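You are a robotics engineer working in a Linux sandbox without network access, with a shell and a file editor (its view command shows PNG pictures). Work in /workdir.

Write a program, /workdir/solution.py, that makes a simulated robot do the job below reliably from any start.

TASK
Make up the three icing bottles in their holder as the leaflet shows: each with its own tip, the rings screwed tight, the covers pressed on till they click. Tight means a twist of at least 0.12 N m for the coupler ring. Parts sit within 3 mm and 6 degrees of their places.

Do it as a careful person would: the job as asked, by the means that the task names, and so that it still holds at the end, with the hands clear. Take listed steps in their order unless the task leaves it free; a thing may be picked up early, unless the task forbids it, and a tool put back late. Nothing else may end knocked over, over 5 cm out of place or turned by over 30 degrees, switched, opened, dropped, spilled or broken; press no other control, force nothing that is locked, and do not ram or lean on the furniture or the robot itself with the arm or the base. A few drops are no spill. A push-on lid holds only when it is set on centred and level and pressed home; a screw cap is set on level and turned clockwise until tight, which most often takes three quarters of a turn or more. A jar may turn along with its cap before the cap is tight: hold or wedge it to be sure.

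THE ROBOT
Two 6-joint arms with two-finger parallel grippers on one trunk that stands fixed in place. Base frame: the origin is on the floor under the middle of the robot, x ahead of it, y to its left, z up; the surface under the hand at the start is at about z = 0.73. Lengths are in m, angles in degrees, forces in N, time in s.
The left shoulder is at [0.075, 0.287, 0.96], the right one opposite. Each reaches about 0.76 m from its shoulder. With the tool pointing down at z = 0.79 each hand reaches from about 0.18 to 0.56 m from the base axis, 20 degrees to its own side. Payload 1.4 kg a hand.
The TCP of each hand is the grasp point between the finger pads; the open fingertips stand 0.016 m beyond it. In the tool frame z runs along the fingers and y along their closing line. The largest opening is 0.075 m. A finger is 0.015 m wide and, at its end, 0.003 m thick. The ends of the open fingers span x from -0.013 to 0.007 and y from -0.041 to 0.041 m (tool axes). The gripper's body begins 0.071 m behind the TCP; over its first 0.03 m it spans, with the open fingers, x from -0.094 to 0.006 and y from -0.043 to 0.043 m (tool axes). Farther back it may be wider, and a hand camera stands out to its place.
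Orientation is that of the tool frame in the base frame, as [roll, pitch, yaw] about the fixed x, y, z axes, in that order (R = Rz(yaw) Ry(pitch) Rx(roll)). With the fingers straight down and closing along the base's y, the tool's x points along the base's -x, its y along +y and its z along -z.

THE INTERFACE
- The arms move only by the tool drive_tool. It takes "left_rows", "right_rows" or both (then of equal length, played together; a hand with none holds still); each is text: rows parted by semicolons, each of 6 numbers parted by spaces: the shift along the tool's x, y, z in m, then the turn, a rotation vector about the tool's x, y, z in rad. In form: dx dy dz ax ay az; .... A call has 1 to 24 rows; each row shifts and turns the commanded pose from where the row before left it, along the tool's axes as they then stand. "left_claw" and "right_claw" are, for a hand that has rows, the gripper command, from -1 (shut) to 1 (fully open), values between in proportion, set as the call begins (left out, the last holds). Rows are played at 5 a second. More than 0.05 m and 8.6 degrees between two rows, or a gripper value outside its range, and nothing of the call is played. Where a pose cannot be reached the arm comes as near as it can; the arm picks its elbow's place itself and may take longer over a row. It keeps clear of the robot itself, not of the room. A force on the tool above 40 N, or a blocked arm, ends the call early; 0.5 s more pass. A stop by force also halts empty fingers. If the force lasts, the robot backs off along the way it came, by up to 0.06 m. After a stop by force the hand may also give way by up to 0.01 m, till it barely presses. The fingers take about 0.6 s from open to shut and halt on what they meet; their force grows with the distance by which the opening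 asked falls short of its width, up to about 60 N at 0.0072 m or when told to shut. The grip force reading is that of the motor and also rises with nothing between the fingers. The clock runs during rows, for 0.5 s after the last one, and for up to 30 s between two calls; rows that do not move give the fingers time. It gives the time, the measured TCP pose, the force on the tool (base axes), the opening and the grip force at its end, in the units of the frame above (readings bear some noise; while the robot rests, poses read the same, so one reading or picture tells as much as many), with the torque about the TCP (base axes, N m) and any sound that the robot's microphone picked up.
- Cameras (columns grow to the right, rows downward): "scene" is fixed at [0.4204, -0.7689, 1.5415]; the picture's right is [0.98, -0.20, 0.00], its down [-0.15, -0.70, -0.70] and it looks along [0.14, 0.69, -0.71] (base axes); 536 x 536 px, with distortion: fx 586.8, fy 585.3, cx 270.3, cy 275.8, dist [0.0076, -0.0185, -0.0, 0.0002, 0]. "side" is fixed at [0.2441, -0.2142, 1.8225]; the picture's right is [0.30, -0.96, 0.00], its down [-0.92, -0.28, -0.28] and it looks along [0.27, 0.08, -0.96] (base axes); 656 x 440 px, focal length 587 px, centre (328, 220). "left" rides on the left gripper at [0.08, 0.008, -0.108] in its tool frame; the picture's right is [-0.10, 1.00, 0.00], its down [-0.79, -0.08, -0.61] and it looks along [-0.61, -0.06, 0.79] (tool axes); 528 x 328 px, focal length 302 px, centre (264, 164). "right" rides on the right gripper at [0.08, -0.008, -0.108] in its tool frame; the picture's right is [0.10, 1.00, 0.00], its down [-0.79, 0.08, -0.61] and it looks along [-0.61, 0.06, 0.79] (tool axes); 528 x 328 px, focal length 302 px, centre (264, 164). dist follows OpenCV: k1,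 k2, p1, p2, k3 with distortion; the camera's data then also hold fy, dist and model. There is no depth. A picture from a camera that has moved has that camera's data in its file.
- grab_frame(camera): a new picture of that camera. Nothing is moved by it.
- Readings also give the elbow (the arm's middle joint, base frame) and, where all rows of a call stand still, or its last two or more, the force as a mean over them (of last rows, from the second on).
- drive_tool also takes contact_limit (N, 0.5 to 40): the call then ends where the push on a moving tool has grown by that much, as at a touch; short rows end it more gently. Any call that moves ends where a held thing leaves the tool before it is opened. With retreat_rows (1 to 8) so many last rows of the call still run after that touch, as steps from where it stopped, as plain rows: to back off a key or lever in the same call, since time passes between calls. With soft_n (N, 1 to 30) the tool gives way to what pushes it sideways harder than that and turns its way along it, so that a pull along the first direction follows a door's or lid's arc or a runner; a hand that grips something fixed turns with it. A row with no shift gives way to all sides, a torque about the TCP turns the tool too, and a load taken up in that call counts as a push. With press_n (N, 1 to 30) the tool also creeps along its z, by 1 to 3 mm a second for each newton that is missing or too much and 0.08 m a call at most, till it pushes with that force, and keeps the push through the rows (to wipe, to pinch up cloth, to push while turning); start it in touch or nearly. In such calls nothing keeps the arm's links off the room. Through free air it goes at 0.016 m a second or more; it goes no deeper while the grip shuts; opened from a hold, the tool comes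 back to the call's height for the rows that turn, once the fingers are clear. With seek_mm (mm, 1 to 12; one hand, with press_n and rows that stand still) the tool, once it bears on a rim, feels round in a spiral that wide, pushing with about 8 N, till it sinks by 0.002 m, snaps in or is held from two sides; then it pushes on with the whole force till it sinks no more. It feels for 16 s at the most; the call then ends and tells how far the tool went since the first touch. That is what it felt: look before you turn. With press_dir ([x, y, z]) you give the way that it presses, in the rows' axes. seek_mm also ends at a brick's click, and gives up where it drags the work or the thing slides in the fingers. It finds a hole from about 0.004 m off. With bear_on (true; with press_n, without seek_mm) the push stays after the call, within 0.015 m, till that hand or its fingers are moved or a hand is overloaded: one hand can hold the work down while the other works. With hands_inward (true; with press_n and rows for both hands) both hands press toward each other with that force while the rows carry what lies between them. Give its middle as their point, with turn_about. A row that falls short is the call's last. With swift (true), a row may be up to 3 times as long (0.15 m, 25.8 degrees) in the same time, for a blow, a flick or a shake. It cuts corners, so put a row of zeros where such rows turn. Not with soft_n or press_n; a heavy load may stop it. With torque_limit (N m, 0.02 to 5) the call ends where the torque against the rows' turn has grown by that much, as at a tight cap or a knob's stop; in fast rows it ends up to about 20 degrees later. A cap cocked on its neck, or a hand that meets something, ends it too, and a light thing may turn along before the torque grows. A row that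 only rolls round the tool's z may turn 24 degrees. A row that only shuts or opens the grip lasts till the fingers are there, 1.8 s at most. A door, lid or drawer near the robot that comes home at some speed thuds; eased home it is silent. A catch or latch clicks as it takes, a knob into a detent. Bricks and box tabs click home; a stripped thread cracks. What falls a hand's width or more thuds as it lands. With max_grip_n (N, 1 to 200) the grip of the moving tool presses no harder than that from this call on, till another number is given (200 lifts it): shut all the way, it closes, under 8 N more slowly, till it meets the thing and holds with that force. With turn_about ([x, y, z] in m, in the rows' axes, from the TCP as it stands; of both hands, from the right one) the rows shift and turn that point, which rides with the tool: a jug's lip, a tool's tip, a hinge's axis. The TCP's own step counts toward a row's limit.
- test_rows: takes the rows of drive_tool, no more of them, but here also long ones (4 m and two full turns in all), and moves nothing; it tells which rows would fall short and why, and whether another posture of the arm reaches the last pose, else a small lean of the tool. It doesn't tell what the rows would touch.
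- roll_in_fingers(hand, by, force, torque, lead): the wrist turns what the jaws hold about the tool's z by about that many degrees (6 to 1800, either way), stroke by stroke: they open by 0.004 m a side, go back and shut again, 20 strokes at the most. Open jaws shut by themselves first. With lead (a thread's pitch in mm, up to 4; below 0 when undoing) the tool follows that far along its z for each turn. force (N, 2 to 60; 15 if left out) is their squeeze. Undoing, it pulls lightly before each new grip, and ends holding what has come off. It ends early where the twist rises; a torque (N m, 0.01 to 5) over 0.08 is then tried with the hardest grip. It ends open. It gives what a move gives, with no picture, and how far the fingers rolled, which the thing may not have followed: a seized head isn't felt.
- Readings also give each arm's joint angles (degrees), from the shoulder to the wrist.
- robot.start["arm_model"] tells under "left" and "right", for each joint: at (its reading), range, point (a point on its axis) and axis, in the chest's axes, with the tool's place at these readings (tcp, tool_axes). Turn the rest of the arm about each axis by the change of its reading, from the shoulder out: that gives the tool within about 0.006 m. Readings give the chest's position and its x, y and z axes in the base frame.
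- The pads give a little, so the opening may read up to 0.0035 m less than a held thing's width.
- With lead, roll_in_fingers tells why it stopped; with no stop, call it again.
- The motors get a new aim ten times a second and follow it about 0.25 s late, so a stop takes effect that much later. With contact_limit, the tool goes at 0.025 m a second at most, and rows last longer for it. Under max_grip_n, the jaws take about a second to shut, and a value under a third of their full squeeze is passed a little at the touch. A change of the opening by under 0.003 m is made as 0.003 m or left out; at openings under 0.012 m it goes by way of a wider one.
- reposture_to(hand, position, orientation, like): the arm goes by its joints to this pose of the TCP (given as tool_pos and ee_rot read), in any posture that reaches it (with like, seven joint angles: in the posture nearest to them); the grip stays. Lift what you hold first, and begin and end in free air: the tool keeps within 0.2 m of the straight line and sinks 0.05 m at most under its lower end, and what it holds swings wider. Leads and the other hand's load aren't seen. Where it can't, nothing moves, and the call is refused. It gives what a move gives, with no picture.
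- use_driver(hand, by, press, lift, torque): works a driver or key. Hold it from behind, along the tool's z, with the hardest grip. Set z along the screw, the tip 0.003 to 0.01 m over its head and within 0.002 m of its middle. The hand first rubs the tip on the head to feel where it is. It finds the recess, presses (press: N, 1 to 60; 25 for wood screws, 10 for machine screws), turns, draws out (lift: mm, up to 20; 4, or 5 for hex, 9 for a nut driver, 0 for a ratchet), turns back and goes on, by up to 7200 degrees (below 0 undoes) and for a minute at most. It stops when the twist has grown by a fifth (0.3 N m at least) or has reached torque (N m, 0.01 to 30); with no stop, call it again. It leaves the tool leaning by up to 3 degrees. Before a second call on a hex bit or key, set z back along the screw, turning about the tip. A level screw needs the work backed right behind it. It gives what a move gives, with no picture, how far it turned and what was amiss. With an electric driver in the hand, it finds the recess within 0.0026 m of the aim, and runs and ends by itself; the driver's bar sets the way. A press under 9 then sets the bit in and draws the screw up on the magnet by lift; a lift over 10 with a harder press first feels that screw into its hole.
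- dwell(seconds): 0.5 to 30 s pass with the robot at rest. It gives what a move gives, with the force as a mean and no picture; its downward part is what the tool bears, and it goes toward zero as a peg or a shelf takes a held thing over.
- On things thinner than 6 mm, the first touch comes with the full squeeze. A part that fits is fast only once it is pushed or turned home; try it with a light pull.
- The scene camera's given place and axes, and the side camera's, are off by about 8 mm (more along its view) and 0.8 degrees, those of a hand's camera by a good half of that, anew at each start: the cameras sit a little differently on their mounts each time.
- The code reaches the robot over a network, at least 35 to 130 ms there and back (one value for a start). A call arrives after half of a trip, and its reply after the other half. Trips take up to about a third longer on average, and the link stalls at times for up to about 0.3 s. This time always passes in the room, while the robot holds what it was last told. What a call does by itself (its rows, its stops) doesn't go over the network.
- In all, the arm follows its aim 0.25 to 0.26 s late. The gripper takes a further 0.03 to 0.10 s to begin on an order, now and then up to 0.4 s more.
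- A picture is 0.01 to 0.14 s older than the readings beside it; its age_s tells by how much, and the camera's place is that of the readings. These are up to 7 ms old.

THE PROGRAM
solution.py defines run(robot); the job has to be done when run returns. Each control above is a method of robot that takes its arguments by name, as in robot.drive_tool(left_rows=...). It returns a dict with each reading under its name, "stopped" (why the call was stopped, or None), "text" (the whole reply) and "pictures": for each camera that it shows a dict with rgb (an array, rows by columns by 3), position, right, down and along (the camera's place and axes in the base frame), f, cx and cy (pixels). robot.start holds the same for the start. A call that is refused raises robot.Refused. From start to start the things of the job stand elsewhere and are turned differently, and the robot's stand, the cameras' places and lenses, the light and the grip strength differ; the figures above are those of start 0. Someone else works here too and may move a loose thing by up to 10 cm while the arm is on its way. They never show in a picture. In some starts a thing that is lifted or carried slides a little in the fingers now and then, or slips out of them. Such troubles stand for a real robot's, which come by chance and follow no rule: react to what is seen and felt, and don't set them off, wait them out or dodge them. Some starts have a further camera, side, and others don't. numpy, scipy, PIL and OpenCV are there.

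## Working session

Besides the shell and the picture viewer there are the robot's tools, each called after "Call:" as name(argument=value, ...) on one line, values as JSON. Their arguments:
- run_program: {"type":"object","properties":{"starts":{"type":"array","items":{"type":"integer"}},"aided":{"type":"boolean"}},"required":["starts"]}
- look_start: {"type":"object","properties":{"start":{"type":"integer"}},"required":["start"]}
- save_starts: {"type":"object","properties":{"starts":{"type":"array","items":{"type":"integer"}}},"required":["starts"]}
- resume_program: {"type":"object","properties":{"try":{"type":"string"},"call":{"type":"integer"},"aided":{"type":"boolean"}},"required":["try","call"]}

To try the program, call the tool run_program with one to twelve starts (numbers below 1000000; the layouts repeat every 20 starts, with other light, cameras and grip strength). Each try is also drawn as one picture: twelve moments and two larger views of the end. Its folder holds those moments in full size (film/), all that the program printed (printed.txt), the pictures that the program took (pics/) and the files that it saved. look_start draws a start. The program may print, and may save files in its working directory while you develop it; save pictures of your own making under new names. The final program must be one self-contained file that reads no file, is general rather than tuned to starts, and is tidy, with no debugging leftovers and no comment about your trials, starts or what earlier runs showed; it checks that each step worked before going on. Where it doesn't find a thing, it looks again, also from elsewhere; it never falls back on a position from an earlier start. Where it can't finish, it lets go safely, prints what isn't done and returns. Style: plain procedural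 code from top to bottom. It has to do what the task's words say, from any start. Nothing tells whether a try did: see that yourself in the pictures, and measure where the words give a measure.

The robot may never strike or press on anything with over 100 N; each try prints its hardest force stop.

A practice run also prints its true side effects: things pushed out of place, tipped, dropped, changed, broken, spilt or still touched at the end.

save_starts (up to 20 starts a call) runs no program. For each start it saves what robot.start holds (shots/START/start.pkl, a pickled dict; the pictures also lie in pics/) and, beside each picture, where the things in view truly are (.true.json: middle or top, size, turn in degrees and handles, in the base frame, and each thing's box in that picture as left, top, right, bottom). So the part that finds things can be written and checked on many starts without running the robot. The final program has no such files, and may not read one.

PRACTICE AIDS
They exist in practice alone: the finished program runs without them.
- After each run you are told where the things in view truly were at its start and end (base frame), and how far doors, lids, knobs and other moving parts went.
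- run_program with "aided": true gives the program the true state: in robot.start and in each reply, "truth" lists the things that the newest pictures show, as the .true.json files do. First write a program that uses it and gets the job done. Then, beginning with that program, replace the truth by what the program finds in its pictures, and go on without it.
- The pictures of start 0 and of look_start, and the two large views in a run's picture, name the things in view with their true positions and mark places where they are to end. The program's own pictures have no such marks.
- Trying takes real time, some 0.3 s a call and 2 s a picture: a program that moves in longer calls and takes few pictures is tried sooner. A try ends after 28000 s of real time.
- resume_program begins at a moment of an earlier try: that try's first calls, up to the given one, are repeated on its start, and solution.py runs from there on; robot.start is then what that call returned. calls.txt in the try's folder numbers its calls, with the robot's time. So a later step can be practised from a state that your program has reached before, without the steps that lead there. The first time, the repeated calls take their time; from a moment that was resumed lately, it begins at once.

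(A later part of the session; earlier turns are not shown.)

```bash
cd /workdir && cat src/c_move.py src/d_look.py
```

```text
# ---------------------------------------------------------------- readings and moves

class Trouble(Exception):
    """A step that could not be done."""


def new_world(robot):
    """The filter with both hands and their cameras, as the robot starts."""
    start = robot.start
    world = {"robot": robot, "frames": [], "doubt": np.zeros((0, 0)), "clicks": 0}
    for name in HANDS:
        model = start["arm_model"][name]
        axes = np.array(model["axis"], float)[JOINTS]
        limits = np.array(model["range"], float)[JOINTS] + (6, -6)
        tool = Rotation.from_matrix(np.transpose(model["tool_axes"])).as_matrix()
        hand = world[name] = add_frame(
            world, ARM_DOUBT, kind="hand", name=name, errors=np.zeros(24),
            held=None, grip=0, slipped=False,
            chest=pose(start["chest position"], np.transpose(start["chest axes"])),
            points=np.array(model["point"])[JOINTS], axes=axes / norm(axes)[:, None],
            zero=np.array(model["at"])[JOINTS], limits=limits, tool=pose(model["tcp"], tool),
            read=read_pose(start, name), aim=read_pose(start, name))
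        hand["mount"] = inverse(hand["read"]) @ camera_pose(start["pictures"][name])
        hand["camera"] = add_frame(world, spread((3, 3, 5), 0.35), kind="camera", name=name,
                                   parent=hand, link=hand["mount"], grey=None)
    names = ["holder", "board"]
    names += [f"{kind} {number}" for kind in ("ring", "cover") for number in "123"]
    for colour, (finish, _) in LEAFLET.items():
        names += [colour + " bottle", finish + " tip"]
    for name in names:
        kind = next(word for word in name.split() if word in BALLS)
        world[name] = add_frame(world, np.zeros(6), kind=kind, name=name, known=False, parent=None,
                                link=pose((0.5, 0, TABLE)))
    take_readings(world, start)
    return world


def read_pose(reply, name):
    turn = Rotation.from_euler("xyz", reply[name + "_ee_rot"], degrees=True)
    return pose(reply[name + "_tool_pos"], turn.as_matrix())


def take_readings(world, reply):
    """Note a reply's readings; the play that was seen in an arm fades as it moves on."""
    for name in HANDS:
        hand, read = world[name], read_pose(reply, name)
        moved = gap(hand["read"], read)
        keep = np.exp(-norm(moved[:3]) / 0.1 - norm(moved[3:]) / 0.5)
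        slots = hand["slots"][-6:]
        world["doubt"][slots] *= keep
        world["doubt"][:, slots] *= keep
        world["doubt"][slots, slots] += (1 - keep ** 2) * PLAY
        angles = np.array(reply[name + "_joint angles"])[JOINTS]
        hand.update(read=read, angles=angles, terms=error_terms(hand, angles),
                    errors=hand["errors"] * np.r_[np.ones(18), np.full(6, keep)],
                    width=reply[name + "_width"], torque=reply[name + "_moment"][2])
    world["clicks"] += len(re.findall("heard:.*(?:snap|click)", reply.get("text", "")))


def snap(world, hand):
    """A new picture from a hand's camera."""
    picture = world["robot"].grab_frame(camera=hand["name"])["pictures"][hand["name"]]
    hand["read"] = camera_pose(picture) @ inverse(hand["mount"])
    return make_view(picture, hand["camera"])


def between(a, b, step=0.03, turn=6):
    """Poses from just after a up to b, no more than a step (m) and a turn (degrees) apart."""
    twist = gap(a, b)
    count = int(max(norm(twist[:3]) / step, np.degrees(norm(twist[3:])) / turn)) + 1
    return [nudged(a, twist * (k + 1) / count) for k in range(count)]


def play(world, hand, aims, **options):
    """Lead a hand's command through these poses; gives the last reply."""
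    name = hand["name"]
    for first in range(0, len(aims), 24):
        rows = []
        for aim in aims[first:first + 24]:
            row = np.round(gap(hand["aim"], aim).reshape(2, 3) @ hand["aim"][:3, :3], 4)
            rows.append(" ".join(f"{value:.4f}" for value in row.ravel()))
            hand["aim"] = hand["aim"] @ pose(*row)
        reply = world["robot"].drive_tool(**{name + "_rows": "; ".join(rows)}, **options)
        take_readings(world, reply)
        reply["short"] = bool(reply["stopped"]) or "out of reach" in reply["text"]
        if reply["short"]:
            hand["aim"] = hand["read"] if reply["stopped"] else aim_for(hand, where(hand))
        lost = "left the tool" in reply["text"] or hand["width"] < hand["grip"] - 0.006
        if hand["held"] and lost:
            hand["slipped"] = True
            raise Trouble("the " + hand["held"]["name"] + " slipped out")
        if reply["short"]:
            take_readings(world, world["robot"].dwell(seconds=0.5))
            break
    return reply


STIFFNESS = np.array([80, 80, 80, 10, 10, 10])  # N m for a radian of each joint
BOTTLE_WEIGHT = 2


def aim_for(hand, goal, push=0):
    """The command at which the soft arm truly holds the tool at the goal, pushing down (N)."""
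    angles = solve_arm(hand, goal, hand["angles"])
    angles = hand["angles"] if angles is None else angles
    tool, jacobian = arm_chain(hand, angles)
    weight = BOTTLE_WEIGHT if hand["held"] and hand["held"]["kind"] == "bottle" else 0
    bent = arm_chain(hand, angles + np.degrees(jacobian[2] * (weight - push) / STIFFNESS))[0]
    return nudged(nudged(goal, -error_terms(hand, angles) @ hand["errors"]), gap(tool, bent))


def recall_aim(hand):
    """A free arm rests near its command: mend the note of it where a stop has put that off."""
    rest = aim_for(hand, where(hand))
    lag = gap(rest, hand["aim"])
    excess = max(norm(lag[:3]) / 0.016, np.degrees(norm(lag[3:])) / 2.2)
    if excess > 1:
        hand["aim"] = nudged(rest, 0.3 * lag / excess)


def move(world, hand, goals, step=0.03, turn=6, push=0, **options):
    """Go in straight lines through these true poses, and come to rest."""
    aims = [hand["aim"]]
    for goal in goals:
        aim = aim_for(hand, goal, push)
        if norm(gap(aims[-1], aim)) > 1e-4:
            aims += between(aims[-1], aim, step, turn)
    return play(world, hand, aims[1:] + aims[-1:] * 3, **options)


def settle(world, hand, goal, level, height):
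    """Make up for the joints' friction till the tool truly stands at the goal."""
    for tries in range(16):
        miss = gap(where(hand), goal)
        worst = max(norm(miss[:2]) / level, abs(miss[2]) / height, np.degrees(norm(miss[3:])) / 0.8)
        if worst < max(1, tries / 8):
            return
        play(world, hand, between(hand["aim"], nudged(hand["aim"], 0.7 * miss), 0.005))
    raise Trouble("the " + hand["name"] + " hand does not get to its place")


def bearing(hand):
    """How far the command lies below where the tool would float (m)."""
    return aim_for(hand, where(hand))[2, 3] - hand["aim"][2, 3]


def lower(world, hand, goal, limit=0.016):
    """Go straight down in short steps till at the goal or held up."""
    for _ in range(60):
        miss = gap(where(hand), goal)
        if miss[2] > -0.0005 or bearing(hand) > limit:
            break
        nudge = 0.6 * miss
        nudge[2] = -0.003
        play(world, hand, between(hand["aim"], nudged(hand["aim"], nudge), 0.002))


def set_jaws(world, hand, opening, force=200):
    """Open or shut the jaws to this opening (m), squeezing with this force (N) at the most."""
    claw = float(np.clip(opening / 0.0375 - 1, -1, 1))
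    return play(world, hand, [hand["aim"]], max_grip_n=force, **{hand["name"] + "_claw": claw})


# ---------------------------------------------------------------- finding things

# Colours against the board's, in logarithms: brightness, red over green, and both over blue.
COLOURS = {"pink bottle": (0, 0.52, 0.15), "green bottle": (-0.1, -0.23, 0.63),
           "yellow bottle": (0.05, 0.19, 1.04), "black tip": (-1.5, 0, -0.03),
           "silver tip": (-0.05, 0.08, 0.12), "gold tip": (-0.4, 0.24, 0.85),
           "ring": (0.3, 0.05, 0.07), "cover": (-0.25, -0.5, -0.64)}
# Where each kind shows its colour: lowest and highest point, and radius (mm).
FACES = {"bottle": (20, 60, 22), "tip": (8, 26, 9), "ring": (6, 14, 18), "cover": (6, 16, 10)}
# How bright the hole in a thing's top looks at the most.
HOLES = {"silver tip": -0.5, "ring": 0.2}
# How each kind is sought: the side of a tile and the step in it (m), the blur (px), and its yaws.
SWEEPS = {"board": (0.24, 0.008, 2, range(-30, 31, 2)),
          "holder": (0.12, 0.008, 3, range(-50, 51, 10)),
          "bottle": (0.06, 0.003, 2, range(-45, 45, 15)), "tip": (0.04, 0.0016, 1, [0]),
          "ring": (0.04, 0.002, 1.2, [0]), "cover": (0.04, 0.002, 1.2, [0])}


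def surface(world, points):
    """The height of the board, or of the table beside it, under these points."""
    board = world["board"]
    local = np.abs(carry(inverse(where(board)), points)[..., :2]) * 1000
    return TABLE + BOARD[2] / 1000 * ((local < BOARD[:2]).all(-1) | (not board["known"]))


def note_grey(world, view):
    """Keep the colour that the board has to this camera."""
    eye = where(view["camera"])
    spots = grid(range(-100, 101, 20), range(-350, 351, 20), [BOARD[2]]) / 1000
    points = carry(where(world["board"]), spots)
    pixels = project(view, eye, points)
    pixels = pixels[in_picture(view, pixels) & ~hidden(world, eye, points)]
    if world["board"]["known"] and len(pixels) > 20:
        view["camera"]["grey"] = np.median(read_map(view["image"], pixels), 0)


def colour_scores(view, thing, at, shifts):
    """How well the picture has a thing's colours where it would be, for each of many shifts."""
    kind = thing["kind"]
    if kind not in FACES:
        return np.ones(len(shifts))
    eye, name = where(view["camera"]), thing["name"] if thing["name"] in COLOURS else kind
    low, high, radius = FACES[kind]
    height, angle = grid(np.linspace(low, high, 3), (-0.4, 0, 0.4)).T
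    angle = angle + np.arctan2(*carry(inverse(at), eye[:3, 3])[1::-1])
    face = np.c_[radius * np.cos(angle), radius * np.sin(angle), height]
    points = carry(at, np.r_[face, [UP * PROFILES[kind][-2][0]]] / 1000)
    seen = read_map(view["image"], project(view, eye, points + shifts[:, None]))
    colours = np.log((seen + 4) / (view["camera"]["grey"] + 4)) @ CHANNELS
    miss = norm((colours[:, :-1] - COLOURS[name]) / (0.5, 0.15, 0.25))
    return np.exp(-0.5 * miss ** 2).mean(1) * (colours[:, -1, 0] < HOLES.get(name, np.inf))


def likely_places(world, view, thing, reach):
    """Poses within reach of a thing's last place at which the picture may show it, best first."""
    tile, step, blur, yaws = SWEEPS[thing["kind"]]
    eye, edges = where(view["camera"]), edge_map(view, blur, faintest_edge(thing))
    steps, count = np.arange(-tile / 2, tile / 2, step), np.ceil(reach / tile - 0.5)
    shifts, tiles = grid(steps, steps, [0]), np.arange(-count, count + 1) * tile
    places = []
    for x, y in grid(tiles, tiles) + where(thing)[:2, 3]:
        spots = shifts + (x, y, TABLE)
        if not 0.25 < x < 0.75 or not in_picture(view, project(view, eye, spots)).any():
            continue
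        if thing["kind"] != "board":
            shifts[:, 2] = surface(world, spots) - TABLE
        colour = colour_scores(view, thing, pose((x, y, TABLE)), shifts)
        for yaw in yaws if colour.max() > 0.4 else ():
            at = pose((x, y, TABLE)) @ spun(yaw)
            points, runs = outline_points(view, eye, thing, at, 1.5 * blur + 1)
            keep = ~covered_by(thing, at, eye, points, 0.15)
            scores = edge_scores(view, edges, eye, points[keep], runs[keep], shifts) * colour
            places.append((scores.max(), pose(shifts[scores.argmax()]) @ at))
    return [at for _, at in sorted(places, key=lambda place: -place[0])]


def room_for(world, thing, at):
    """How far a thing that stood at this pose would stay from the others (m)."""
    gaps = [-depth_inside(other, carry(inverse(where(other)) @ at, UP * 0.008) * 1000)
            for other in standing_things(world)
            if other["parent"] is None and other is not thing and other["kind"] != "board"]
    return (min(gaps, default=1000) - RADII[thing["kind"]]) / 1000


def find(world, view, thing, reach, beat=0):
    """Seek a standing thing in a picture; it is entered if it fits well, and better than beat."""
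    eye, first = where(view["camera"]), snapshot(world)
    middle = UP * BALLS[thing["kind"]][0] / 1000
    thing["known"] = False
    places = (at for at in likely_places(world, view, thing, reach)
              if thing["kind"] == "board" or room_for(world, thing, at) > -0.004
              and not hidden(world, eye, carry(at, [middle])).any())
    best, found, chosen = max(0.5, beat), {}, first
    for at in list(itertools.islice(places, 4)):
        _, _, blur, yaws = SWEEPS[thing["kind"]]
        attach(world, thing, None, at, spread((40, 40, 0.1), (0.05, 0.05, 10 * (len(yaws) > 1))))
        fits = match(world, view, [thing], 2.5 * blur)
        share, size = fits.get(thing["name"], (0, 0))
        share *= min(1, 1.6 * colour_scores(view, thing, where(thing), np.zeros((1, 3)))[0])
        if thing["kind"] != "board":
            share -= 0.12 * (at[2, 3] == TABLE)
            share *= size > 0.5 * len(outline_points(view, eye, thing, at)[0])
        if share > best:
            best, found, chosen = share, fits, snapshot(world)
        restore(world, first)
    restore(world, chosen)
    return found


# ---------------------------------------------------------------- looking

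def calibrate_camera(world, hand):
    """Find how a camera sits on its mount from the fingers in its picture."""
    view = snap(world, hand)
    camera = hand["camera"]
    eye = where(camera)
    points, runs = outline_points(view, eye, hand, where(hand), 5)
    shifts = grid(range(-12, 13), range(-12, 13), range(-16, 17, 2)) / 1000
    scores = edge_scores(view, edge_map(view, 1.5), eye, points, runs, -shifts @ eye[:3, :3].T)
    camera["link"] = camera["link"] @ pose(shifts[scores.argmax()])
    return overall(match(world, view, [hand]))


def loosen_grip(world, thing, shift, turn):
    """Allow that a held thing has slid (mm) and swung (degrees) between the pads."""
    back, lever = thing["link"][:3, :3].T, np.cross(np.eye(3), -thing["link"][:3, 3])
    mapping = np.block([[back, back @ lever], [0 * back, back]])
    variances = spread((shift, 0.1 * shift, shift), (0.3 * turn, turn, 0.3 * turn))
    world["doubt"][np.ix_(thing["slots"], thing["slots"])] += mapping * variances @ mapping.T


def refit(world, view, things, fits, first):
    """Fit these things anew from a rough guess; go back to the first fit unless that is better."""
    again = match(world, view, things, 3, rough_guess(world, view, things))
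    if overall(again) > max(0.45, overall(fits, things) + 0.06):
        fits.update(again)
    else:
        restore(world, first)


def look(world, hand):
    """Take a picture and fit all that is known to it, following what has slid or been moved.

    Gives the picture, and how well each thing in sight fits it.
    """
    view = snap(world, hand)
    held = [world[name]["held"] for name in HANDS if world[name]["held"]]
    for thing in held:
        loosen_grip(world, thing, 0.4, 0.7)
    before = snapshot(world)
    fits = match(world, view, known_things(world))
    if fits and overall(fits, standing_things(world)) < 0.65:
        first = snapshot(world)
        restore(world, before)
        slots = hand["slots"][-6:]
        world["doubt"][slots, slots] += 16 * PLAY
        refit(world, view, standing_things(world), fits, first)
    for thing in held:
        if fits.get(thing["name"], (1,))[0] < 0.65:
            first = snapshot(world)
            loosen_grip(world, thing, 4, 8)
            refit(world, view, [thing], fits, first)
    note_grey(world, view)
    for thing in standing_things(world):
        share, size = fits.get(thing["name"], (1, 0))
        if share < 0.52 and size > 15 and thing["parent"] is None and thing["kind"] != "board":
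            fits.update(find(world, view, thing, 0.13, share + 0.15))
    return view, fits
```

```bash
cd /workdir && cat src/d_plan.py
```

```text
# ---------------------------------------------------------------- keeping clear

def hand_points(width):
    """Points all over a hand at this opening, in the tool frame (m)."""
    z, share, sign, outer = grid(np.linspace(16, -60, 12), (0, 0.3, 0.6, 1), (-1, 1), (0, 1)).T
    thick = np.interp(z, (-60, -43, -11.5, 16), (27, 22, 8, 3))
    fingers = np.c_[6 + share * (0.85 * z - 26), sign * (width * 500 + outer * thick), z]
    half = max(45, width * 500 + 27)
    rack = grid(np.linspace(-94, 8, 8), np.linspace(-half, half, 9), (-52, -100))
    camera = grid((20, 45, 68, 86, 104), (-18, 0, 18), (-134, -116, -98))
    wrist = grid((-85, -45, -5), (-40, 0, 40), (-130, -170, -210))
    return np.vstack([fingers, rack, camera, wrist]) / 1000


def other_hand(world, hand):
    return world["left" if hand["name"] == "right" else "right"]


def clearance(world, hand, points, skip=()):
    """How far a hand's points stay from the table, the things and the other hand (m)."""
    other = other_hand(world, hand)
    gaps = [points[..., 2] - TABLE]
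    for thing in standing_things(world) + [other]:
        if thing["name"] not in skip:
            local = carry(inverse(where(thing)), points) * 1000
            gaps.append(-depth_inside(thing, local) / 1000 - 0.04 * (thing is other))
    return np.min(gaps, axis=(0, -1))


AMPLE, SCANT = 0.02, 0.006  # the room that a way should have, and the least that will do (m)


def leg_room(world, hand, points, leg, ends):
    """The least clearance on a straight leg, but for what is as tight at the ends of the way."""
    poses = np.array(between(*leg, 0.012, 3))
    room = clearance(world, hand, points @ poses[:, :3, :3].swapaxes(1, 2) + poses[:, None, :3, 3])
    excused = np.min([tight - 0.001 + norm(poses[:, :2, 3] - end[:2, 3]) for end, tight in ends], 0)
    worst, angles = room[room < excused].min(initial=AMPLE), hand["angles"]
    for at in poses[::-3] if worst > SCANT else ():
        angles = solve_arm(hand, at, angles, min(40, hand["angles"][2] - 4))
        if angles is None:
            return 0
    return worst


def route(world, hand, goal):
    """Poses that lead a hand and its load to the goal by a short way with room, or None.

    The way has three straight legs: up and back from the start, across, and in to the goal.
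    """
    start, points = where(hand), hand_points(hand["width"])
    if hand["held"]:
        load = MESHES[hand["held"]["kind"]][:, ::4].reshape(-1, 3) / 1000
        points = np.r_[points, carry(hand["held"]["link"], load)]
    ends = [(at, clearance(world, hand, carry(at, points))) for at in (start, goal)]
    exits = [], []
    for (end, _), found in zip(ends, exits):
        for back, lift in grid((0, 0.04, 0.1), (0, 0.02, 0.04, 0.07, 0.1, 0.13, 0.17, 0.21)):
            via = pose(carry(spun(heading(end)), (-back, 0, lift))) @ end
            found.append((via, 2 * back + lift, leg_room(world, hand, points, (end, via), ends)))
    choices = [(out + into + norm(gap(a, b)[:3]), min(first, last), a, b)
               for (a, out, first), (b, into, last) in itertools.product(*exits)]
    best, way = SCANT, None
    for _, bound, a, b in sorted(choices, key=lambda choice: choice[0]):
        if bound > best:
            room = min(bound, leg_room(world, hand, points, (a, b), ends))
            if room > best:
                best, way = room + 0.001, [a, b, goal]
    return way


def travel(world, hand, goal):
    """Go from free air to free air."""
    recall_aim(hand)
    way = route(world, hand, goal)
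    if way is not None:
        move(world, hand, way)
    if way is None or norm(gap(where(hand), goal)[:3]) > 0.03:
        raise Trouble("no free way for the " + hand["name"] + " hand")


def side(hand):
    return 1 if hand["name"] == "left" else -1


def park(world, *hands):
    """Take these hands, or both with the outer one first, out of the way."""
    both = sorted((world[name] for name in HANDS), key=lambda hand: -where(hand)[1, 3] * side(hand))
    for hand in hands or both:
        goal = tool_at((0.32, 0.37 * side(hand), 0.95), -5 * side(hand), 20)
        if norm(gap(where(hand), goal)) > 0.1:
            travel(world, hand, goal)


def watch(world, hand, point):
    """Bring a free hand's camera to where it sees a point from another side than its fellow."""
    theirs = point - where(other_hand(world, hand)["camera"])[:3, 3]
    around = point + grid((-0.02, 0, 0.02), (-0.02, 0, 0.02), (-0.015, 0.015))
    choices = []
    for yaw, tilt, distance in grid(range(-100, 101, 15), (20, 35, 50), (0.16, 0.2, 0.25)):
        at = tool_at(point, yaw, tilt) @ pose((0.02, 0, -distance))
        if (at[1, 3] - point[1]) * side(hand) < 0.02:
            continue
        if clearance(world, hand, carry(at, hand_points(hand["width"]))) > 0.015:
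            eye = at @ hand["camera"]["link"]
            ours = point - eye[:3, 3]
            across = abs(np.cross(ours, theirs)[2]) / norm(ours) / norm(theirs[:2])
            near = around + 0.04 * -ours / norm(ours)
            choices.append((across * np.mean(~hidden(world, eye, near)) / (0.1 + distance), at))
    for _, at in sorted(choices, key=lambda choice: -choice[0]):
        way = solve_arm(hand, at, bend=45) is not None and route(world, hand, at)
        if way:
            move(world, hand, way)
            return


# ---------------------------------------------------------------- searching

# Tool poses from which the left hand looks over the table, mirrored for the right hand:
# position, yaw and tilt.
LOOKOUTS = [((0.34, 0.1, 0.97), -10, 22), ((0.36, 0.28, 0.94), 0, 20), ((0.4, 0.16, 0.94), 0, 20),
            ((0.46, 0.06, 0.99), -20, 20), ((0.46, 0.3, 0.97), -15, 20), ((0.28, 0.1, 0.94), 0, 0),
            ((0.3, 0.32, 0.94), 15, 0), ((0.52, 0.22, 0.97), -60, 25)]


def lookout(hand, number):
    (x, y, z), yaw, tilt = LOOKOUTS[number]
    return tool_at((x, y * side(hand), z), yaw * side(hand), tilt)


def look_for_missing(world, hand, reach):
    """Take a picture, and seek in it the things whose places are not known."""
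    view = look(world, hand)[0]
    holder, board = world["holder"], world["board"]
    if not holder["known"] and find(world, view, holder, reach):
        board["link"] = board["link"] if board["known"] else where(holder)
    if holder["known"] and not board["known"] and find(world, view, board, 0.12):
        note_grey(world, view)
    for thing in world["frames"]:
        if thing["kind"] in FACES and not thing["known"] and hand["camera"]["grey"] is not None:
            find(world, view, thing, reach)


def missing(world):
    return [frame["name"] for frame in world["frames"] if not frame.get("known", True)]


def survey(world):
    """Let each hand find its camera's mount, and then look over the table till all is found."""
    for name in HANDS:
        hand = world[name]
        y = 0.3 * side(hand)
        move(world, hand, [tool_at((0.27, y, 0.97), 0, 0), tool_at((0.25, y, 0.87), 0, -10)])
        for opening in (0.03, 0.075):
            set_jaws(world, hand, opening)
            if calibrate_camera(world, hand) < 0.4:
                raise Trouble("the " + name + " camera does not show its fingers")
        move(world, hand, [tool_at((0.3, y, 0.97), 0, 10)])
    for numbers in ((0, 1, 2), (3, 4), (5, 6, 7)):
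        for name in HANDS:
            for number in numbers:
                travel(world, world[name], lookout(world[name], number))
                look_for_missing(world, world[name], 0.45)
            park(world, world[name])
        if not missing(world):
            return
    raise Trouble("not found: " + ", ".join(missing(world)))


def search(world, thing):
    """Look for a lost thing from one lookout after another, the nearest first."""
    spots = [(world[name], lookout(world[name], number))
             for name in HANDS for number in range(len(LOOKOUTS))]
    spots.sort(key=lambda spot: norm((carry(spot[1], (0.05, 0, 0.2)) - where(thing)[:3, 3])[:2]))
    for tries, (hand, at) in enumerate(spots):
        if thing["known"]:
            return
        park(world, other_hand(world, hand))
        travel(world, hand, at)
        look_for_missing(world, hand, 0.15 + 0.05 * tries)
    if not thing["known"]:
        raise Trouble("the " + thing["name"] + " is not to be found")
```

```bash
cd /workdir && cat src/e_work.py
```

```text
# ---------------------------------------------------------------- taking and putting

# For each kind: the tool z that lies on its axis and that point's height on it (mm), the
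# squeeze (N), its seat's height on what carries it, and how far above that it first meets it (mm).
HANDLING = {"bottle": (0, 66, 30, POCKET_FLOOR, 36), "tip": (11, 13.5, 6, 99.5, 12),
            "ring": (14, 7.5, 12, 99, 43), "cover": (14, 8, 10, 129, 13)}


def grip_pose(thing, at, yaw, tilt):
    depth, height = np.array(HANDLING[thing["kind"]][:2]) / 1000
    return tool_at(carry(at, UP * height), yaw, tilt) @ pose((0.001, 0, -depth))


def open_width(thing):
    return (2 * RADII[thing["kind"]] + 22) / 1000


def seat_pose(seat):
    return where(seat["parent"]) @ seat["link"]


def room_at(world, hand, thing, grip):
    """How far the open hand stays from everything else when it is around a thing (m)."""
    points = carry(grip, hand_points(open_width(thing)))
    high = points[points[:, 2] > grip[2, 3] - 0.005]
    return min(0.015, clearance(world, hand, high, [thing["name"]]),
               clearance(world, hand, points, [thing["name"], "board"]) + 0.004)


def best_yaw(world, hand, thing, at, tilt, above):
    """The yaw that lets the hand reach a thing at this pose with the most room, or None."""
    natural = np.degrees(np.arctan2(at[1, 3] - 0.287 * side(hand), at[0, 3]))
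    square = heading(at) % 90 + np.array([-90, 0])
    choices = []
    for yaw in square if thing["kind"] == "bottle" else range(-90, 91, 10):
        grip = grip_pose(thing, at, yaw, tilt)
        room = room_at(world, hand, thing, grip)
        choices.append((room - 4e-5 * abs(yaw - natural), room, yaw, grip))
    for _, room, yaw, grip in sorted(choices, key=lambda choice: -choice[0]):
        if room > 0.004 and all(solve_arm(hand, raised(grip, height), bend=45) is not None
                                for height in (above, -0.01)):
            return yaw
    return None


def plan_carry(world, thing, start, seat):
    """The hand, tilt and both yaws that carry a thing from a pose to its seat, or None."""
    end, above = seat_pose(seat), seat["mouth"] + 0.02
    for tilt, name in itertools.product(range(20, 51, 5), HANDS):
        first = best_yaw(world, world[name], thing, start, tilt, 0.06)
        last = None if first is None else best_yaw(world, world[name], thing, end, tilt, above)
        if last is not None:
            return world[name], tilt, first, last
    return None


def free_spots(world, thing, near):
    """Seats on the board with room for a thing and the fingers, the nearest to a pose first."""
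    spots = [{"parent": world["board"], "link": pose(spot / 1000), "mouth": 0}
             for spot in grid(range(-85, 86, 34), range(-330, 331, 44), [BOARD[2]])]
    spots = [spot for spot in spots if room_for(world, thing, seat_pose(spot)) > 0.025]
    return sorted(spots, key=lambda spot: norm(gap(seat_pose(spot), near)[:2]))


def take(world, hand, thing, yaw, tilt):
    """Pick a thing up, making sure on the way that it is still where the plan has it."""
    name, planned = thing["name"], where(thing)
    set_jaws(world, hand, open_width(thing))
    travel(world, hand, raised(grip_pose(thing, planned, yaw, tilt), 0.05))
    for height in (0.008, 0.002):
        loosen(world, thing, spread((0.7, 0.7, 0), 0))
        thing["known"] = look(world, hand)[1].get(name, (0,))[0] > 0.4
        moved = gap(planned, where(thing))
        if not thing["known"] or norm(moved[:2]) > 0.008 or abs(moved[5]) > 0.1:
            raise Trouble("the " + name + " is not where it was")
        goal = grip_pose(thing, where(thing), yaw + np.degrees(moved[5]), tilt)
        move(world, hand, [raised(goal, height)], 1.5 * height + 0.001)
    settle(world, hand, goal, 0.0012, 0.0012)
    set_jaws(world, hand, 0, HANDLING[thing["kind"]][2])
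    if abs(hand["width"] * 1000 - 2 * RADII[thing["kind"]] + 1) > 4.5:
        thing["known"] = False
        raise Trouble("the " + name + " is not between the fingers")
    link = inverse(where(hand)) @ where(thing)
    link[1, 3] = 0
    attach(world, thing, hand, link, spread(1, 2))
    if thing["kind"] == "tip":  # its cone rolls between the pads as they shut
        loosen_grip(world, thing, 2.5, 0)
    hand.update(held=thing, grip=hand["width"])
    move(world, hand, [where(hand), raised(where(hand), 0.02)], 0.008)
    look(world, hand)


def over_seat(hand, seat, yaw, height):
    """The tool pose, at about this yaw, that holds the hand's load this high over its seat."""
    at, back = raised(seat_pose(seat), height), inverse(hand["held"]["link"])
    turn = yaw - heading(at @ back)
    return at @ spun(90 * round(turn / 90) if hand["held"]["kind"] == "bottle" else turn) @ back


def look_with_both(world, hand, thing):
    """Let both cameras look; gives the better share of a thing's outline that they find."""
    return max(look(world, looker)[1].get(thing["name"], (0,))[0]
               for looker in (hand, other_hand(world, hand)))


def put(world, hand, seat, yaw):
    """Lower the held thing onto its seat while the other hand watches."""
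    thing, mouth = hand["held"], seat["mouth"]
    for _ in range(2):
        travel(world, hand, over_seat(hand, seat, yaw, mouth + 0.014))
        look(world, hand)
        if norm(gap(where(hand), over_seat(hand, seat, yaw, mouth + 0.014))[:2]) < 0.015:
            break
    watch(world, other_hand(world, hand), raised(seat_pose(seat), mouth)[:3, 3])
    for ahead in (0, 0, -0.0025, 0.0025):  # the hand's own camera tells this direction worst
        move(world, hand, [over_seat(hand, seat, yaw, mouth + 0.008)], 0.005)
        if look_with_both(world, hand, thing) < 0.35:
            raise Trouble("the " + thing["name"] + " is not seen in the fingers")
        shift = pose(carry(spun(yaw), (ahead, 0, 0)))
        settle(world, hand, shift @ over_seat(hand, seat, yaw, mouth + 0.004), 0.0007, 0.0025)
        lower(world, hand, shift @ over_seat(hand, seat, yaw, -0.006))
        look_with_both(world, hand, thing)
        if gap(seat_pose(seat), where(thing))[2] < 0.003:
            return
    raise Trouble("the " + thing["name"] + " does not go onto its seat")


def release(world, hand, thing):
    """Stop pushing, and open the fingers."""
    move(world, hand, [where(hand)], 0.008)
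    set_jaws(world, hand, open_width(thing) - 0.008)


def draw_back(world, hand):
    move(world, hand, [where(hand) @ pose((0, 0, -0.045))], 0.012)


def let_go(world, hand, seat):
    """Leave the held thing on its seat."""
    thing, hand["held"] = hand["held"], None
    release(world, hand, thing)
    enter_on_seat(world, thing, seat)
    draw_back(world, hand)


def enter_on_seat(world, thing, seat):
    turn = 3 * (thing["kind"] == "bottle")
    if seat["parent"] is world["board"]:
        attach(world, thing, None, seat_pose(seat), spread((3, 3, 0.1), (0.05, 0.05, turn)))
    else:
        attach(world, thing, seat["parent"], seat["link"], spread(0.8, (1.5, 1.5, turn)))


def sits_right(world, hand, thing, seat):
    """Whether the pictures show a thing on its seat; a bottle may have shifted under it."""
    for _ in range(3):
        if seat["parent"]["kind"] == "bottle":
            loosen(world, seat["parent"], spread((0.8, 0.8, 0), (0.3, 0.3, 2)))
        share = look_with_both(world, hand, thing)
        miss = gap(seat_pose(seat), where(thing))
        if share > 0.45 and norm(miss[:3]) < 0.004 and np.degrees(norm(miss[3:5])) < 6:
            return True
        loosen(world, thing, spread(1.5, 2))
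    return False


def carry_to(world, thing, seat):
    """Take a thing to its seat, by way of a spot on the board where no hand reaches both.

    Gives the hand, which still holds it there.
    """
    plan = plan_carry(world, thing, where(thing), seat)
    for spot in free_spots(world, thing, seat_pose(seat))[:20] if plan is None else ():
        if (plan_carry(world, thing, where(thing), spot)
                and plan_carry(world, thing, seat_pose(spot), seat)):
            let_go(world, carry_to(world, thing, spot), spot)
            park(world)
            plan = plan_carry(world, thing, where(thing), seat)
            break
    if plan is None:
        raise Trouble("no hand can take the " + thing["name"] + " to its place")
    hand, tilt, first, last = plan
    take(world, hand, thing, first, tilt)
    put(world, hand, seat, last)
    return hand


def set_down(world, hand):
    """Stand the held thing on the nearest free spot of the board that the hand can reach."""
    thing = hand["held"]
    move(world, hand, [raised(where(hand), 0.045)], 0.008)
    park(world, other_hand(world, hand))
    for spot, turn in itertools.product(free_spots(world, thing, where(thing))[:30], (0, -30, 30)):
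        yaw = heading(where(hand)) + turn
        goal = over_seat(hand, spot, yaw, 0)
        if (solve_arm(hand, goal, bend=45) is not None and room_at(world, hand, thing, goal) > 0.004
                and route(world, hand, raised(goal, 0.014))):
            put(world, hand, spot, yaw)
            let_go(world, hand, spot)
            return
    raise Trouble("no spot to set the " + thing["name"] + " down")


def free_hands(world):
    """After a step has gone wrong: set down what is held, open the fingers and draw back."""
    for hand in (world[name] for name in HANDS):
        thing = hand["held"]
        if thing and not hand["slipped"]:
            try:
                set_down(world, hand)
            except Trouble:
                if not hand["slipped"]:
                    raise
        if hand["held"]:
            thing.update(link=where(thing), parent=None, known=False)
            hand.update(held=None, slipped=False)
        if where(hand)[2, 3] < 0.92:
            set_jaws(world, hand, max(hand["width"], 0.05))
            draw_back(world, hand)


# ---------------------------------------------------------------- screwing and pressing

RING_PITCH, RING_HOME = 0.0034, 0.089  # a turn's lead, and the tight ring's height on its bottle
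TIGHT = 0.27  # N m beyond the friction, well over the 0.12 that is asked


def stack_grip(thing, yaw, tilt):
    """The tool pose around a ring or cover that lies on the axis of its bottle."""
    foot = carry(where(thing["parent"]), UP * thing["link"][2, 3])
    return grip_pose(thing, pose(foot), yaw, tilt)


def plan_strokes(world, thing):
    """The hand, least tilt and falling yaws of a long clockwise stroke around a seated thing."""
    best = (None, 0, [])
    for tilt, name in itertools.product(range(20, 41, 5), HANDS):
        yaws = []
        for yaw in range(90, -91, -5):
            grip = stack_grip(thing, yaw, tilt)
            free = (solve_arm(world[name], raised(grip, 0.01), bend=45) is not None
                    and room_at(world, world[name], thing, grip) > 0.004)
            yaws = yaws + [yaw] if free else []
            if len(yaws) > len(best[2]):
                best = (world[name], tilt, yaws)
        if len(best[2]) > (16 if thing["kind"] == "ring" else 5):
            break
    if len(best[2]) < 6:
        raise Trouble("no hand can get at the " + thing["name"])
    spare = max(0, len(best[2]) - 21) // 2
    return best[0], best[1], best[2][spare:spare + 21]


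def reach_around(world, hand, thing, yaw, tilt):
    """Bring the open fingers around a seated thing."""
    set_jaws(world, hand, open_width(thing) - 0.008)
    for _ in range(2):
        travel(world, hand, stack_grip(thing, yaw, tilt) @ pose((0, 0, -0.045)))
        look(world, hand)
        if norm(gap(where(hand) @ pose((0, 0, 0.045)), stack_grip(thing, yaw, tilt))[:3]) < 0.015:
            break
    move(world, hand, [stack_grip(thing, yaw, tilt)], 0.012)


def line_up(world, hand, thing, yaw, tilt):
    """Centre the open fingers on a seated thing, whose bottle has some play in its pocket."""
    loosen(world, thing["parent"], spread((0.3, 0.3, 0), (0, 0, 2)))
    loosen(world, thing, spread((0, 0, 0.6), 0))
    look(world, hand)
    settle(world, hand, stack_grip(thing, yaw, tilt), 0.0012, 0.0015)


def twist_tight(world, hand, ring, tilt, friction):
    """Turn a ring on in small steps with a firm grip; gives whether it holds against that.

    The bottle turns along till its pocket holds it, and is then turned back square.
    """
    yaw, torques = heading(where(hand)), [0]
    set_jaws(world, hand, 0, 35)
    for turn in np.arange(0, 40, 1.25):
        move(world, hand, [stack_grip(ring, yaw - turn, tilt)], push=1)
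        torques.append(hand["torque"] - friction)
        if min(torques[-2:]) > TIGHT:
            move(world, hand, [stack_grip(ring, heading(where(hand)) + 4.5, tilt)], turn=1.5)
            return True
    return False


def screw_down(world, ring):
    """Turn a ring clockwise, stroke by stroke, till it is tight at the foot of its thread."""
    park(world)
    hand, tilt, yaws = plan_strokes(world, ring)
    reach_around(world, hand, ring, yaws[0], tilt)
    frictions, resisted = [], False
    for _ in range(int(5 * 360 / (yaws[0] - yaws[-1])) + 6):
        line_up(world, hand, ring, yaws[0], tilt)
        low = ring["link"][2, 3] < RING_HOME + 0.002
        tight = False
        if resisted:
            tight = twist_tight(world, hand, ring, tilt, np.median(frictions))
            resisted = False
        else:
            set_jaws(world, hand, 0, 15)
            reply = move(world, hand, [stack_grip(ring, yaw, tilt) for yaw in yaws], push=2,
                         torque_limit=0.15)
            frictions.append(hand["torque"])
            resisted = reply["short"] or hand["torque"] > np.median(frictions) + 0.1
        end = heading(where(hand))
        height = max(RING_HOME, ring["link"][2, 3] - RING_PITCH * (yaws[0] - end) / 360)
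        ring["link"] = raised(ring["link"], height - ring["link"][2, 3])
        release(world, hand, ring)
        if tight:
            draw_back(world, hand)
            if not low:
                raise Trouble("the " + ring["name"] + " jams above its seat")
            return
        move(world, hand, [stack_grip(ring, yaw, tilt) for yaw in yaws[::-1] if yaw >= end - 1])
    raise Trouble("the " + ring["name"] + " does not get tight")


def press_home(world, cover):
    """Push a cover straight down and ease off, harder each time, till it clicks."""
    park(world)
    hand, tilt, yaws = plan_strokes(world, cover)
    yaw = yaws[len(yaws) // 2]
    reach_around(world, hand, cover, yaw, tilt)
    line_up(world, hand, cover, yaw, tilt)
    set_jaws(world, hand, 0, 15)
    at, clicks = where(hand), world["clicks"]
    for _ in range(7):
        force = cover["push"] = min(cover.get("push", 8) + 4, 44)
        pushes = np.interp(range(24), (0, 11, 15, 23), (2, force, force, 2))
        aims = [aim_for(hand, at, push) for push in pushes]
        reply = play(world, hand, aims, max_grip_n=force + 10)
        if world["clicks"] > clicks or reply["short"]:
            break
    release(world, hand, cover)
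    draw_back(world, hand)
    if world["clicks"] == clicks:
        raise Trouble("the " + cover["name"] + " does not click")


# ---------------------------------------------------------------- the job

def list_steps(world):
    """The leaflet's steps in their order: each thing with its seat."""
    order = {kind: sorted((world[f"{kind} {number}"] for number in "123"),
                          key=lambda thing: -where(thing)[0, 3]) for kind in ("ring", "cover")}
    order["bottle"] = [world[colour + " bottle"] for colour in LEAFLET]
    order["tip"] = [world[finish + " tip"] for finish, _ in LEAFLET.values()]
    steps = []
    for kind, (_, _, _, height, mouth) in HANDLING.items():
        for thing, bottle, (_, pocket) in zip(order[kind], order["bottle"], LEAFLET.values()):
            parent, shift = (world["holder"], pocket) if kind == "bottle" else (bottle, 0)
            link = pose((0, shift * POCKET_PITCH / 1000, height / 1000))
            steps.append((thing, {"parent": parent, "link": link, "mouth": mouth / 1000}))
    return steps


def fit_part(world, thing, seat):
    """Set a thing on its seat and make it fast, starting afresh when something goes wrong."""
    clicks = world["clicks"]
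    for tries_left in range(6, -1, -1):
        try:
            if thing["parent"] is None:
                search(world, thing)
                park(world)
                hand = carry_to(world, thing, seat)
                let_go(world, hand, seat)
                if not sits_right(world, hand, thing, seat):
                    thing.update(link=where(thing), parent=None, known=False)
                    raise Trouble("the " + thing["name"] + " does not sit right")
            if thing["kind"] == "ring":
                screw_down(world, thing)
            if thing["kind"] == "cover" and world["clicks"] == clicks:
                press_home(world, thing)
            return
        except Trouble:
            if not tries_left:
                raise
            free_hands(world)


def run(robot):
    world = new_world(robot)
    steps = None
    try:
        survey(world)
        steps = list_steps(world)
        while steps:
            fit_part(world, *steps[0])
            steps.pop(0)
        park(world)
    except (Trouble, robot.Refused) as trouble:
        print("Stopped:", trouble)
        left = [f"{thing['name']} onto the {seat['parent']['name']}" for thing, seat in steps or ()]
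        print("Not done:", "the whole job" if steps is None else ", ".join(left))
        try:
            free_hands(world)
            park(world)
        except (Trouble, robot.Refused) as trouble:
            print("The hands are not clear:", trouble)
```

```bash
cd /workdir && cat w/lg.sh && cat src/hooks.py src/inject.py && ls runs | tail -30 && W=200 w/lg.sh 025_start208 "" 425 470
```

```text
#!/bin/bash
# usage: lg.sh run [grep-regex] [from] [to]
f=$(ls -d /workdir/runs/$1* | head -1)/log.txt
awk -v a=${3:-0} -v b=${4:-99999} '{n=substr($1,2)+0; if (n>=a && n<=b) print}' $f | grep -E "${2:-.}" | sed 's/  */ /g; s/\[ /[/g; s/ [0-9]*s\]/]/; s/np.float64//g; s/\([0-9]\.[0-9][0-9][0-9][0-9]\)[0-9]*/\1/g; s/ left/ L/; s/ right/ R/' | cut -c1-${W:-200}

import copy, traceback
def short(n): return "".join(x[0] for x in n.split()) if " " in n else n[:2]
def st(h, goal=None):
    r = DEV["reply"]
    return "%s at %s %s lag %s F %s w %.1f g %s" % (h["name"], show(where(h)), "" if goal is None else "miss " + tw(gap(where(h), goal)), tw(gap(h["read"], h["aim"])), r.get(h["name"] + "_ft_force"), h["width"] * 1000, r.get(h["name"] + "_finger_force"))
def rel_truth(world, thing):
    """estimate against truth, both in the holder's frame"""
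    word = {"holder": "holder", "bottle": "icing bottle", "tip": "piping", "ring": "ring", "cover": "cover", "board": "board"}[thing["kind"]]
    c = carry(where(thing), UP * {"holder": .023, "bottle": .0555, "tip": .021, "ring": .008, "cover": .01, "board": .004}[thing["kind"]])
    for t in DEV["truth"] or []:
        if "holder" in t["name"]: DEV["H"] = pose((*t["centre"][:2], .738)) @ spun(t["yaw"] + 90)
    T = [t for t in DEV["truth"] or [] if word in t["name"]]
    if "H" in DEV and world["holder"]["known"]: c = carry(DEV["H"] @ inverse(where(world["holder"])), c)
    if not T: return "%s est %s lean %.1f" % (short(thing["name"]), mm(c), lean(where(thing)))
    t = min(T, key=lambda t: norm(np.array(t["centre"]) - c))
    return "%s est %s lean %.1f true-est %s yaw %s tilt %s" % (short(thing["name"]), mm(c), lean(where(thing)), mm(np.array(t["centre"]) - c), t["yaw"], t["tilt"])
def dump(world): return {k: v for k, v in world.items() if k != "robot"}
_look = look
def look(world, hand):
    before = where(hand); t = time.time(); pre = copy.deepcopy(dump(world)); tag = traceback.extract_stack(limit=2)[0].name
    if tag == "line_up": tag = traceback.extract_stack(limit=3)[0].name
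    if tag == "<genexpr>": tag = traceback.extract_stack(limit=4)[0].name
    view, s = _look(world, hand)
    log("look", tag, hand["name"], tw(gap(before, where(hand))), " ".join("%s:%d" % (short(k), v[0] * 100) for k, v in s.items()), "%.1fs" % (time.time() - t))
    if DEV.get("thing") and DEV["thing"]["known"]: log("  ", rel_truth(world, DEV["thing"]))
    os.makedirs("st", exist_ok=True); pickle.dump((pre, DEV["reply"]), open("st/%04d.pkl" % DEV["n"], "wb"))
    save_view(world, view, tag); return view, s
def wrap(name, after):
    inner = globals()[name]
    def outer(*a, **k):
        n = DEV["n"]; r = inner(*a, **k); text = after(r, *a, **k)
        if text: log(name, "(%d)" % (DEV["n"] - n), text)
        return r
    globals()[name] = outer
wrap("find", lambda r, w, v, t, reach, beat=0: (r or beat) and "%s beat %.2f -> %s %s" % (t["name"], beat, r and "%.2f" % r[t["name"]][0], rel_truth(w, t)))
wrap("settle", lambda r, w, h, g, *a: st(h, g))
wrap("lower", lambda r, w, h, g, *a: "bearing %.1f " % (bearing(h) * 1000) + st(h, g))
wrap("plan_carry", lambda r, w, t, *a: "%s %s" % (t["name"], r and (r[0]["name"], *np.round(r[1:]))))
wrap("plan_strokes", lambda r, w, t: "%s %s %s..%s" % (r[0]["name"], r[1], r[2][0], r[2][-1]))
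wrap("move", lambda r, w, h, goals, *a, **k: k.get("push") and "push %s Mz %.2f " % (k["push"], h["torque"]) + st(h, goals[-1]))
wrap("set_jaws", lambda r, w, h, o, *a: o == 0 and st(h))
wrap("watch", lambda r, w, h, p: show(where(h)))
wrap("calibrate_camera", lambda r, w, h: "%.2f %s" % (r, tw(gap(h["mount"], h["camera"]["link"]))))
wrap("sits_right", lambda r, w, h, t, s: "%s %s %s" % (t["name"], r, tw(gap(seat_pose(s), where(t)))))
wrap("twist_tight", lambda r, w, h, t, tilt, f: "%s friction %.2f height %.1f" % (r, f, t["link"][2, 3] * 1000))
wrap("play", lambda r, w, h, aims, **k: len(aims) == 24 and "max_grip_n" in k and "press %d clicks %d %s" % (k["max_grip_n"] - 10, w["clicks"], st(h)))
_recall = recall_aim
def recall_aim(h):
    a = h["aim"]; _recall(h)
    if a is not h["aim"]: log("recall", h["name"], tw(gap(a, h["aim"])))
wrap("free_hands", lambda r, w: "done")
def _trouble(self, *a): Exception.__init__(self, *a); log("TROUBLE", *a)
Trouble.__init__ = _trouble
_fit_part = fit_part
def fit_part(world, thing, seat):
    DEV["thing"] = thing
    pickle.dump((dump(world), DEV["n"], world.get("steps")), open("cp_%04d.pkl" % DEV["n"], "wb")); log("PART", thing["name"], "cp", DEV["n"])
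    _fit_part(world, thing, seat)
_list_steps = list_steps
def list_steps(world):
    if "steps" not in world: world["steps"] = _list_steps(world)
    return world["steps"]
_run = run
def run(robot):
    global new_world, survey
    if RESUME:
        world, DEV["n"], _ = pickle.load(open(RESUME, "rb")); spy = Spy(robot); world["robot"] = spy
        new_world = lambda robot: world; survey = lambda world: None
        if STEPS: del world["steps"][STEPS:]
        _run(spy)
    else:
        _run(Spy(robot))
    log("END")

# ---- fault injection (development only)
FAULT = {"rng": None, "done": set()}
def chance(world, key, p):
    if FAULT["rng"] is None: FAULT["rng"] = np.random.default_rng(int(abs(world["robot"].start["pictures"]["scene"]["position"][0]) * 1e4))
    if key in FAULT["done"]: return False
    FAULT["done"].add(key); hit = FAULT["rng"].random() < p
    if hit: log("FAULT", *key)
    return hit
_take = take
def take(world, hand, thing, yaw, tilt):
    _take(world, hand, thing, yaw, tilt)
    if chance(world, ("drop", thing["name"]), 0.22):
        hand["held"] = None
        if thing["kind"] != "bottle": move(world, hand, [raised(where(hand), 0.008)], 0.008)
        set_jaws(world, hand, hand["width"] + 0.006)
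        move(world, hand, [raised(where(hand) @ pose((0, 0, -0.04 * (thing["kind"] == "bottle"))), 0.03)], 0.012)
        hand["held"] = thing
        set_jaws(world, hand, 0, 10)
        log("FAULT not noticed")
_plan_carry = plan_carry
def plan_carry(world, thing, start, seat):
    return None if chance(world, ("handover", thing["name"]), 0.08) else _plan_carry(world, thing, start, seat)
_line_up = line_up
def line_up(world, hand, thing, yaw, tilt):
    _line_up(world, hand, thing, yaw, tilt)
    if chance(world, ("interrupt", thing["name"], int(thing["link"][2, 3] * 250)), 0.1): raise Trouble("injected")
023_start4
023_start5
023_start6
023_start7
023_start8
023_start9
024_start100
024_start101
024_start102
024_start103
024_start104
024_start105
024_start106
024_start107
024_start111
024_start112
024_start117
024_start118
025_start200
025_start201
025_start202
025_start203
025_start204
025_start205
025_start206
025_start207
025_start208
025_start209
025_start211
025_start212
[428] look line_up R [-0.6 -1.5 -1. ] [-0.1 -0.1 0. ] ho:80 bo:76 r3:70 yb:79 bt:68 gb:54 st:78 pb:72 gt:83 1.3s
[428] r3 est [532.3 -47.5 846. ] lean 0.5 true-est [-0.3 0.5 1. ] yaw 114.0 tilt 0
[433] settle (5) R at [529.2 -61.1 857.7] yaw 80.0 lean 155.0 miss [-0.4 0.2 0.2] [0. -0. -0.] lag [0.8 -0.2 4.1] [0.4 -0.8 -0.1] F [2.5, 1.3, 0.1] w 51.6 g 0.1
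[434] set_jaws (1) R at [528.5 -60.8 858.3] yaw 80.2 lean 155.0 lag [1.5 -0.5 3.5] [0.4 -0.7 -0.2] F [1.0, 0.6, 0.1] w 35.4 g 14.2
[435] move (1) push 2 Mz 0.04 R at [520.7 -51.6 856.8] yaw -19.6 lean 156.0 miss [2.8 -0.3 1.2] [-0.4 -1. -0.4] lag [-1.7 -2.4 -7.7] [-1. 0.6 -0.5] F [-1.2, -0.9, 1.1] w 35.4 g 14.1
[439] look line_up R [-0.3 -1.4 -1. ] [-0.1 -0.1 0.1] ho:79 bo:76 r3:70 yb:79 bt:67 gb:53 st:81 pb:71 gt:80 1.1s
[439] r3 est [532.3 -47.5 845.1] lean 0.5 true-est [-0.3 0.5 0.9] yaw 16.0 tilt 0
[439] settle (0) R at [528.6 -61.4 858.4] yaw 80.2 lean 155.0 miss [0.2 0.5 -1.3] [0.1 0.1 -0.2] lag [0. 0.8 -2.4] [0. 0.1 -0.1] F None w 52.4 g None
[440] set_jaws (1) R at [528.5 -60.1 856. ] yaw 80.4 lean 155.0 lag [0.1 -0.6 0.1] [-0.1 -0. -0.3] F [2.5, 0.8, 0.1] w 36.2 g 13.5
[441] move (1) push 2 Mz 0.03 R at [522.1 -51.6 855.1] yaw -19.6 lean 155.7 miss [1.5 -0.2 2. ] [-0.2 -0.7 -0.4] lag [-2.9 -2.5 -6.7] [-0.8 0.9 -0.5] F [-1.2, -0.7, 1.3] w 36.2 g 13.8
[445] look line_up R [-0.3 -1.5 -1.1] [-0. -0. 0.] ho:80 bo:76 r3:68 yb:77 bt:65 gb:57 st:80 pb:69 gt:84 1.4s
[445] r3 est [532.3 -47.6 844.3] lean 0.5 true-est [-0.3 0.6 0.7] yaw -84.0 tilt 0
[449] settle (4) R at [529.8 -60.8 857.3] yaw 80.0 lean 155.0 miss [-1. -0.1 -1. ] [-0. 0. 0.] lag [0.9 -1.3 0.2] [-0. -0.4 -0.2] F [-1.6, -0.9, -0.2] w 52.1 g 0.0
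[450] set_jaws (1) R at [530. -61.5 859.1] yaw 80.0 lean 154.9 lag [0.7 -0.6 -1.7] [-0.1 -0.3 -0.2] F [2.0, 0.4, 0.9] w 37.0 g 11.8
[451] move (1) push 2 Mz 0.12 R at [522.3 -52.3 858. ] yaw -18.6 lean 155.5 miss [1.4 0.4 -1.7] [-0.2 -0.4 -1.4] lag [-3.3 -1.6 -10.6] [-0.8 1.2 -1.4] F [-1.0, -0.5, 1.4] w 36.7 g 11.6
[455] look line_up R [-0.6 -1.1 -1. ] [-0.1 -0.1 0.1] ho:79 bo:76 r3:66 yb:77 bt:67 gb:57 st:79 pb:70 gt:83 2.0s
[455] r3 est [532.3 -47.5 843.6] lean 0.6 true-est [-0.3 0.5 0.4] yaw -174.0 tilt 0
[460] settle (5) R at [528.9 -60.6 854.3] yaw 79.9 lean 155.0 miss [-0. -0.3 1.3] [-0.1 -0.2 0.1] lag [1.5 -1.1 5.4] [0.1 -0.8 -0.3] F [0.1, -0.9, -0.2] w 51.6 g 0.1
[461] set_jaws (1) R at [528.7 -60.6 856.6] yaw 79.7 lean 155.0 lag [1.7 -1.1 3.1] [0.2 -0.5 -0.1] F [0.5, -0.2, 0.2] w 35.6 g 9.4
[462] REPLY drive_tool stopped in row 19 (right hand): the held thing L the tool; the commanded pose is now the measured one ['stopped in row 19 (right hand): the held thing left the tool; the command
[463] move (2) push 2 Mz 0.01 R at [500.8 -53.3 855.7] yaw -7.4 lean 159.7 miss [22.8 1.5 -0.1] [-0.1 -4.9 -12.5] lag [-1.3 0.3 -0.6] [-0.2 0.2 0. ] F [-1.7, -0.3, 0.8] w 0.0 g 0.1
[467] look line_up R [-0.4 -1.6 -0.7] [-0. 0. 0.1] ho:80 bo:75 r3:72 yb:77 bt:59 gb:51 st:57 pb:55 gt:74 1.2s
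[467] r3 est [531.7 -47.4 843.7] lean 0.6 true-est [0.3 0.4 0.3] yaw -170.0 tilt 0
```

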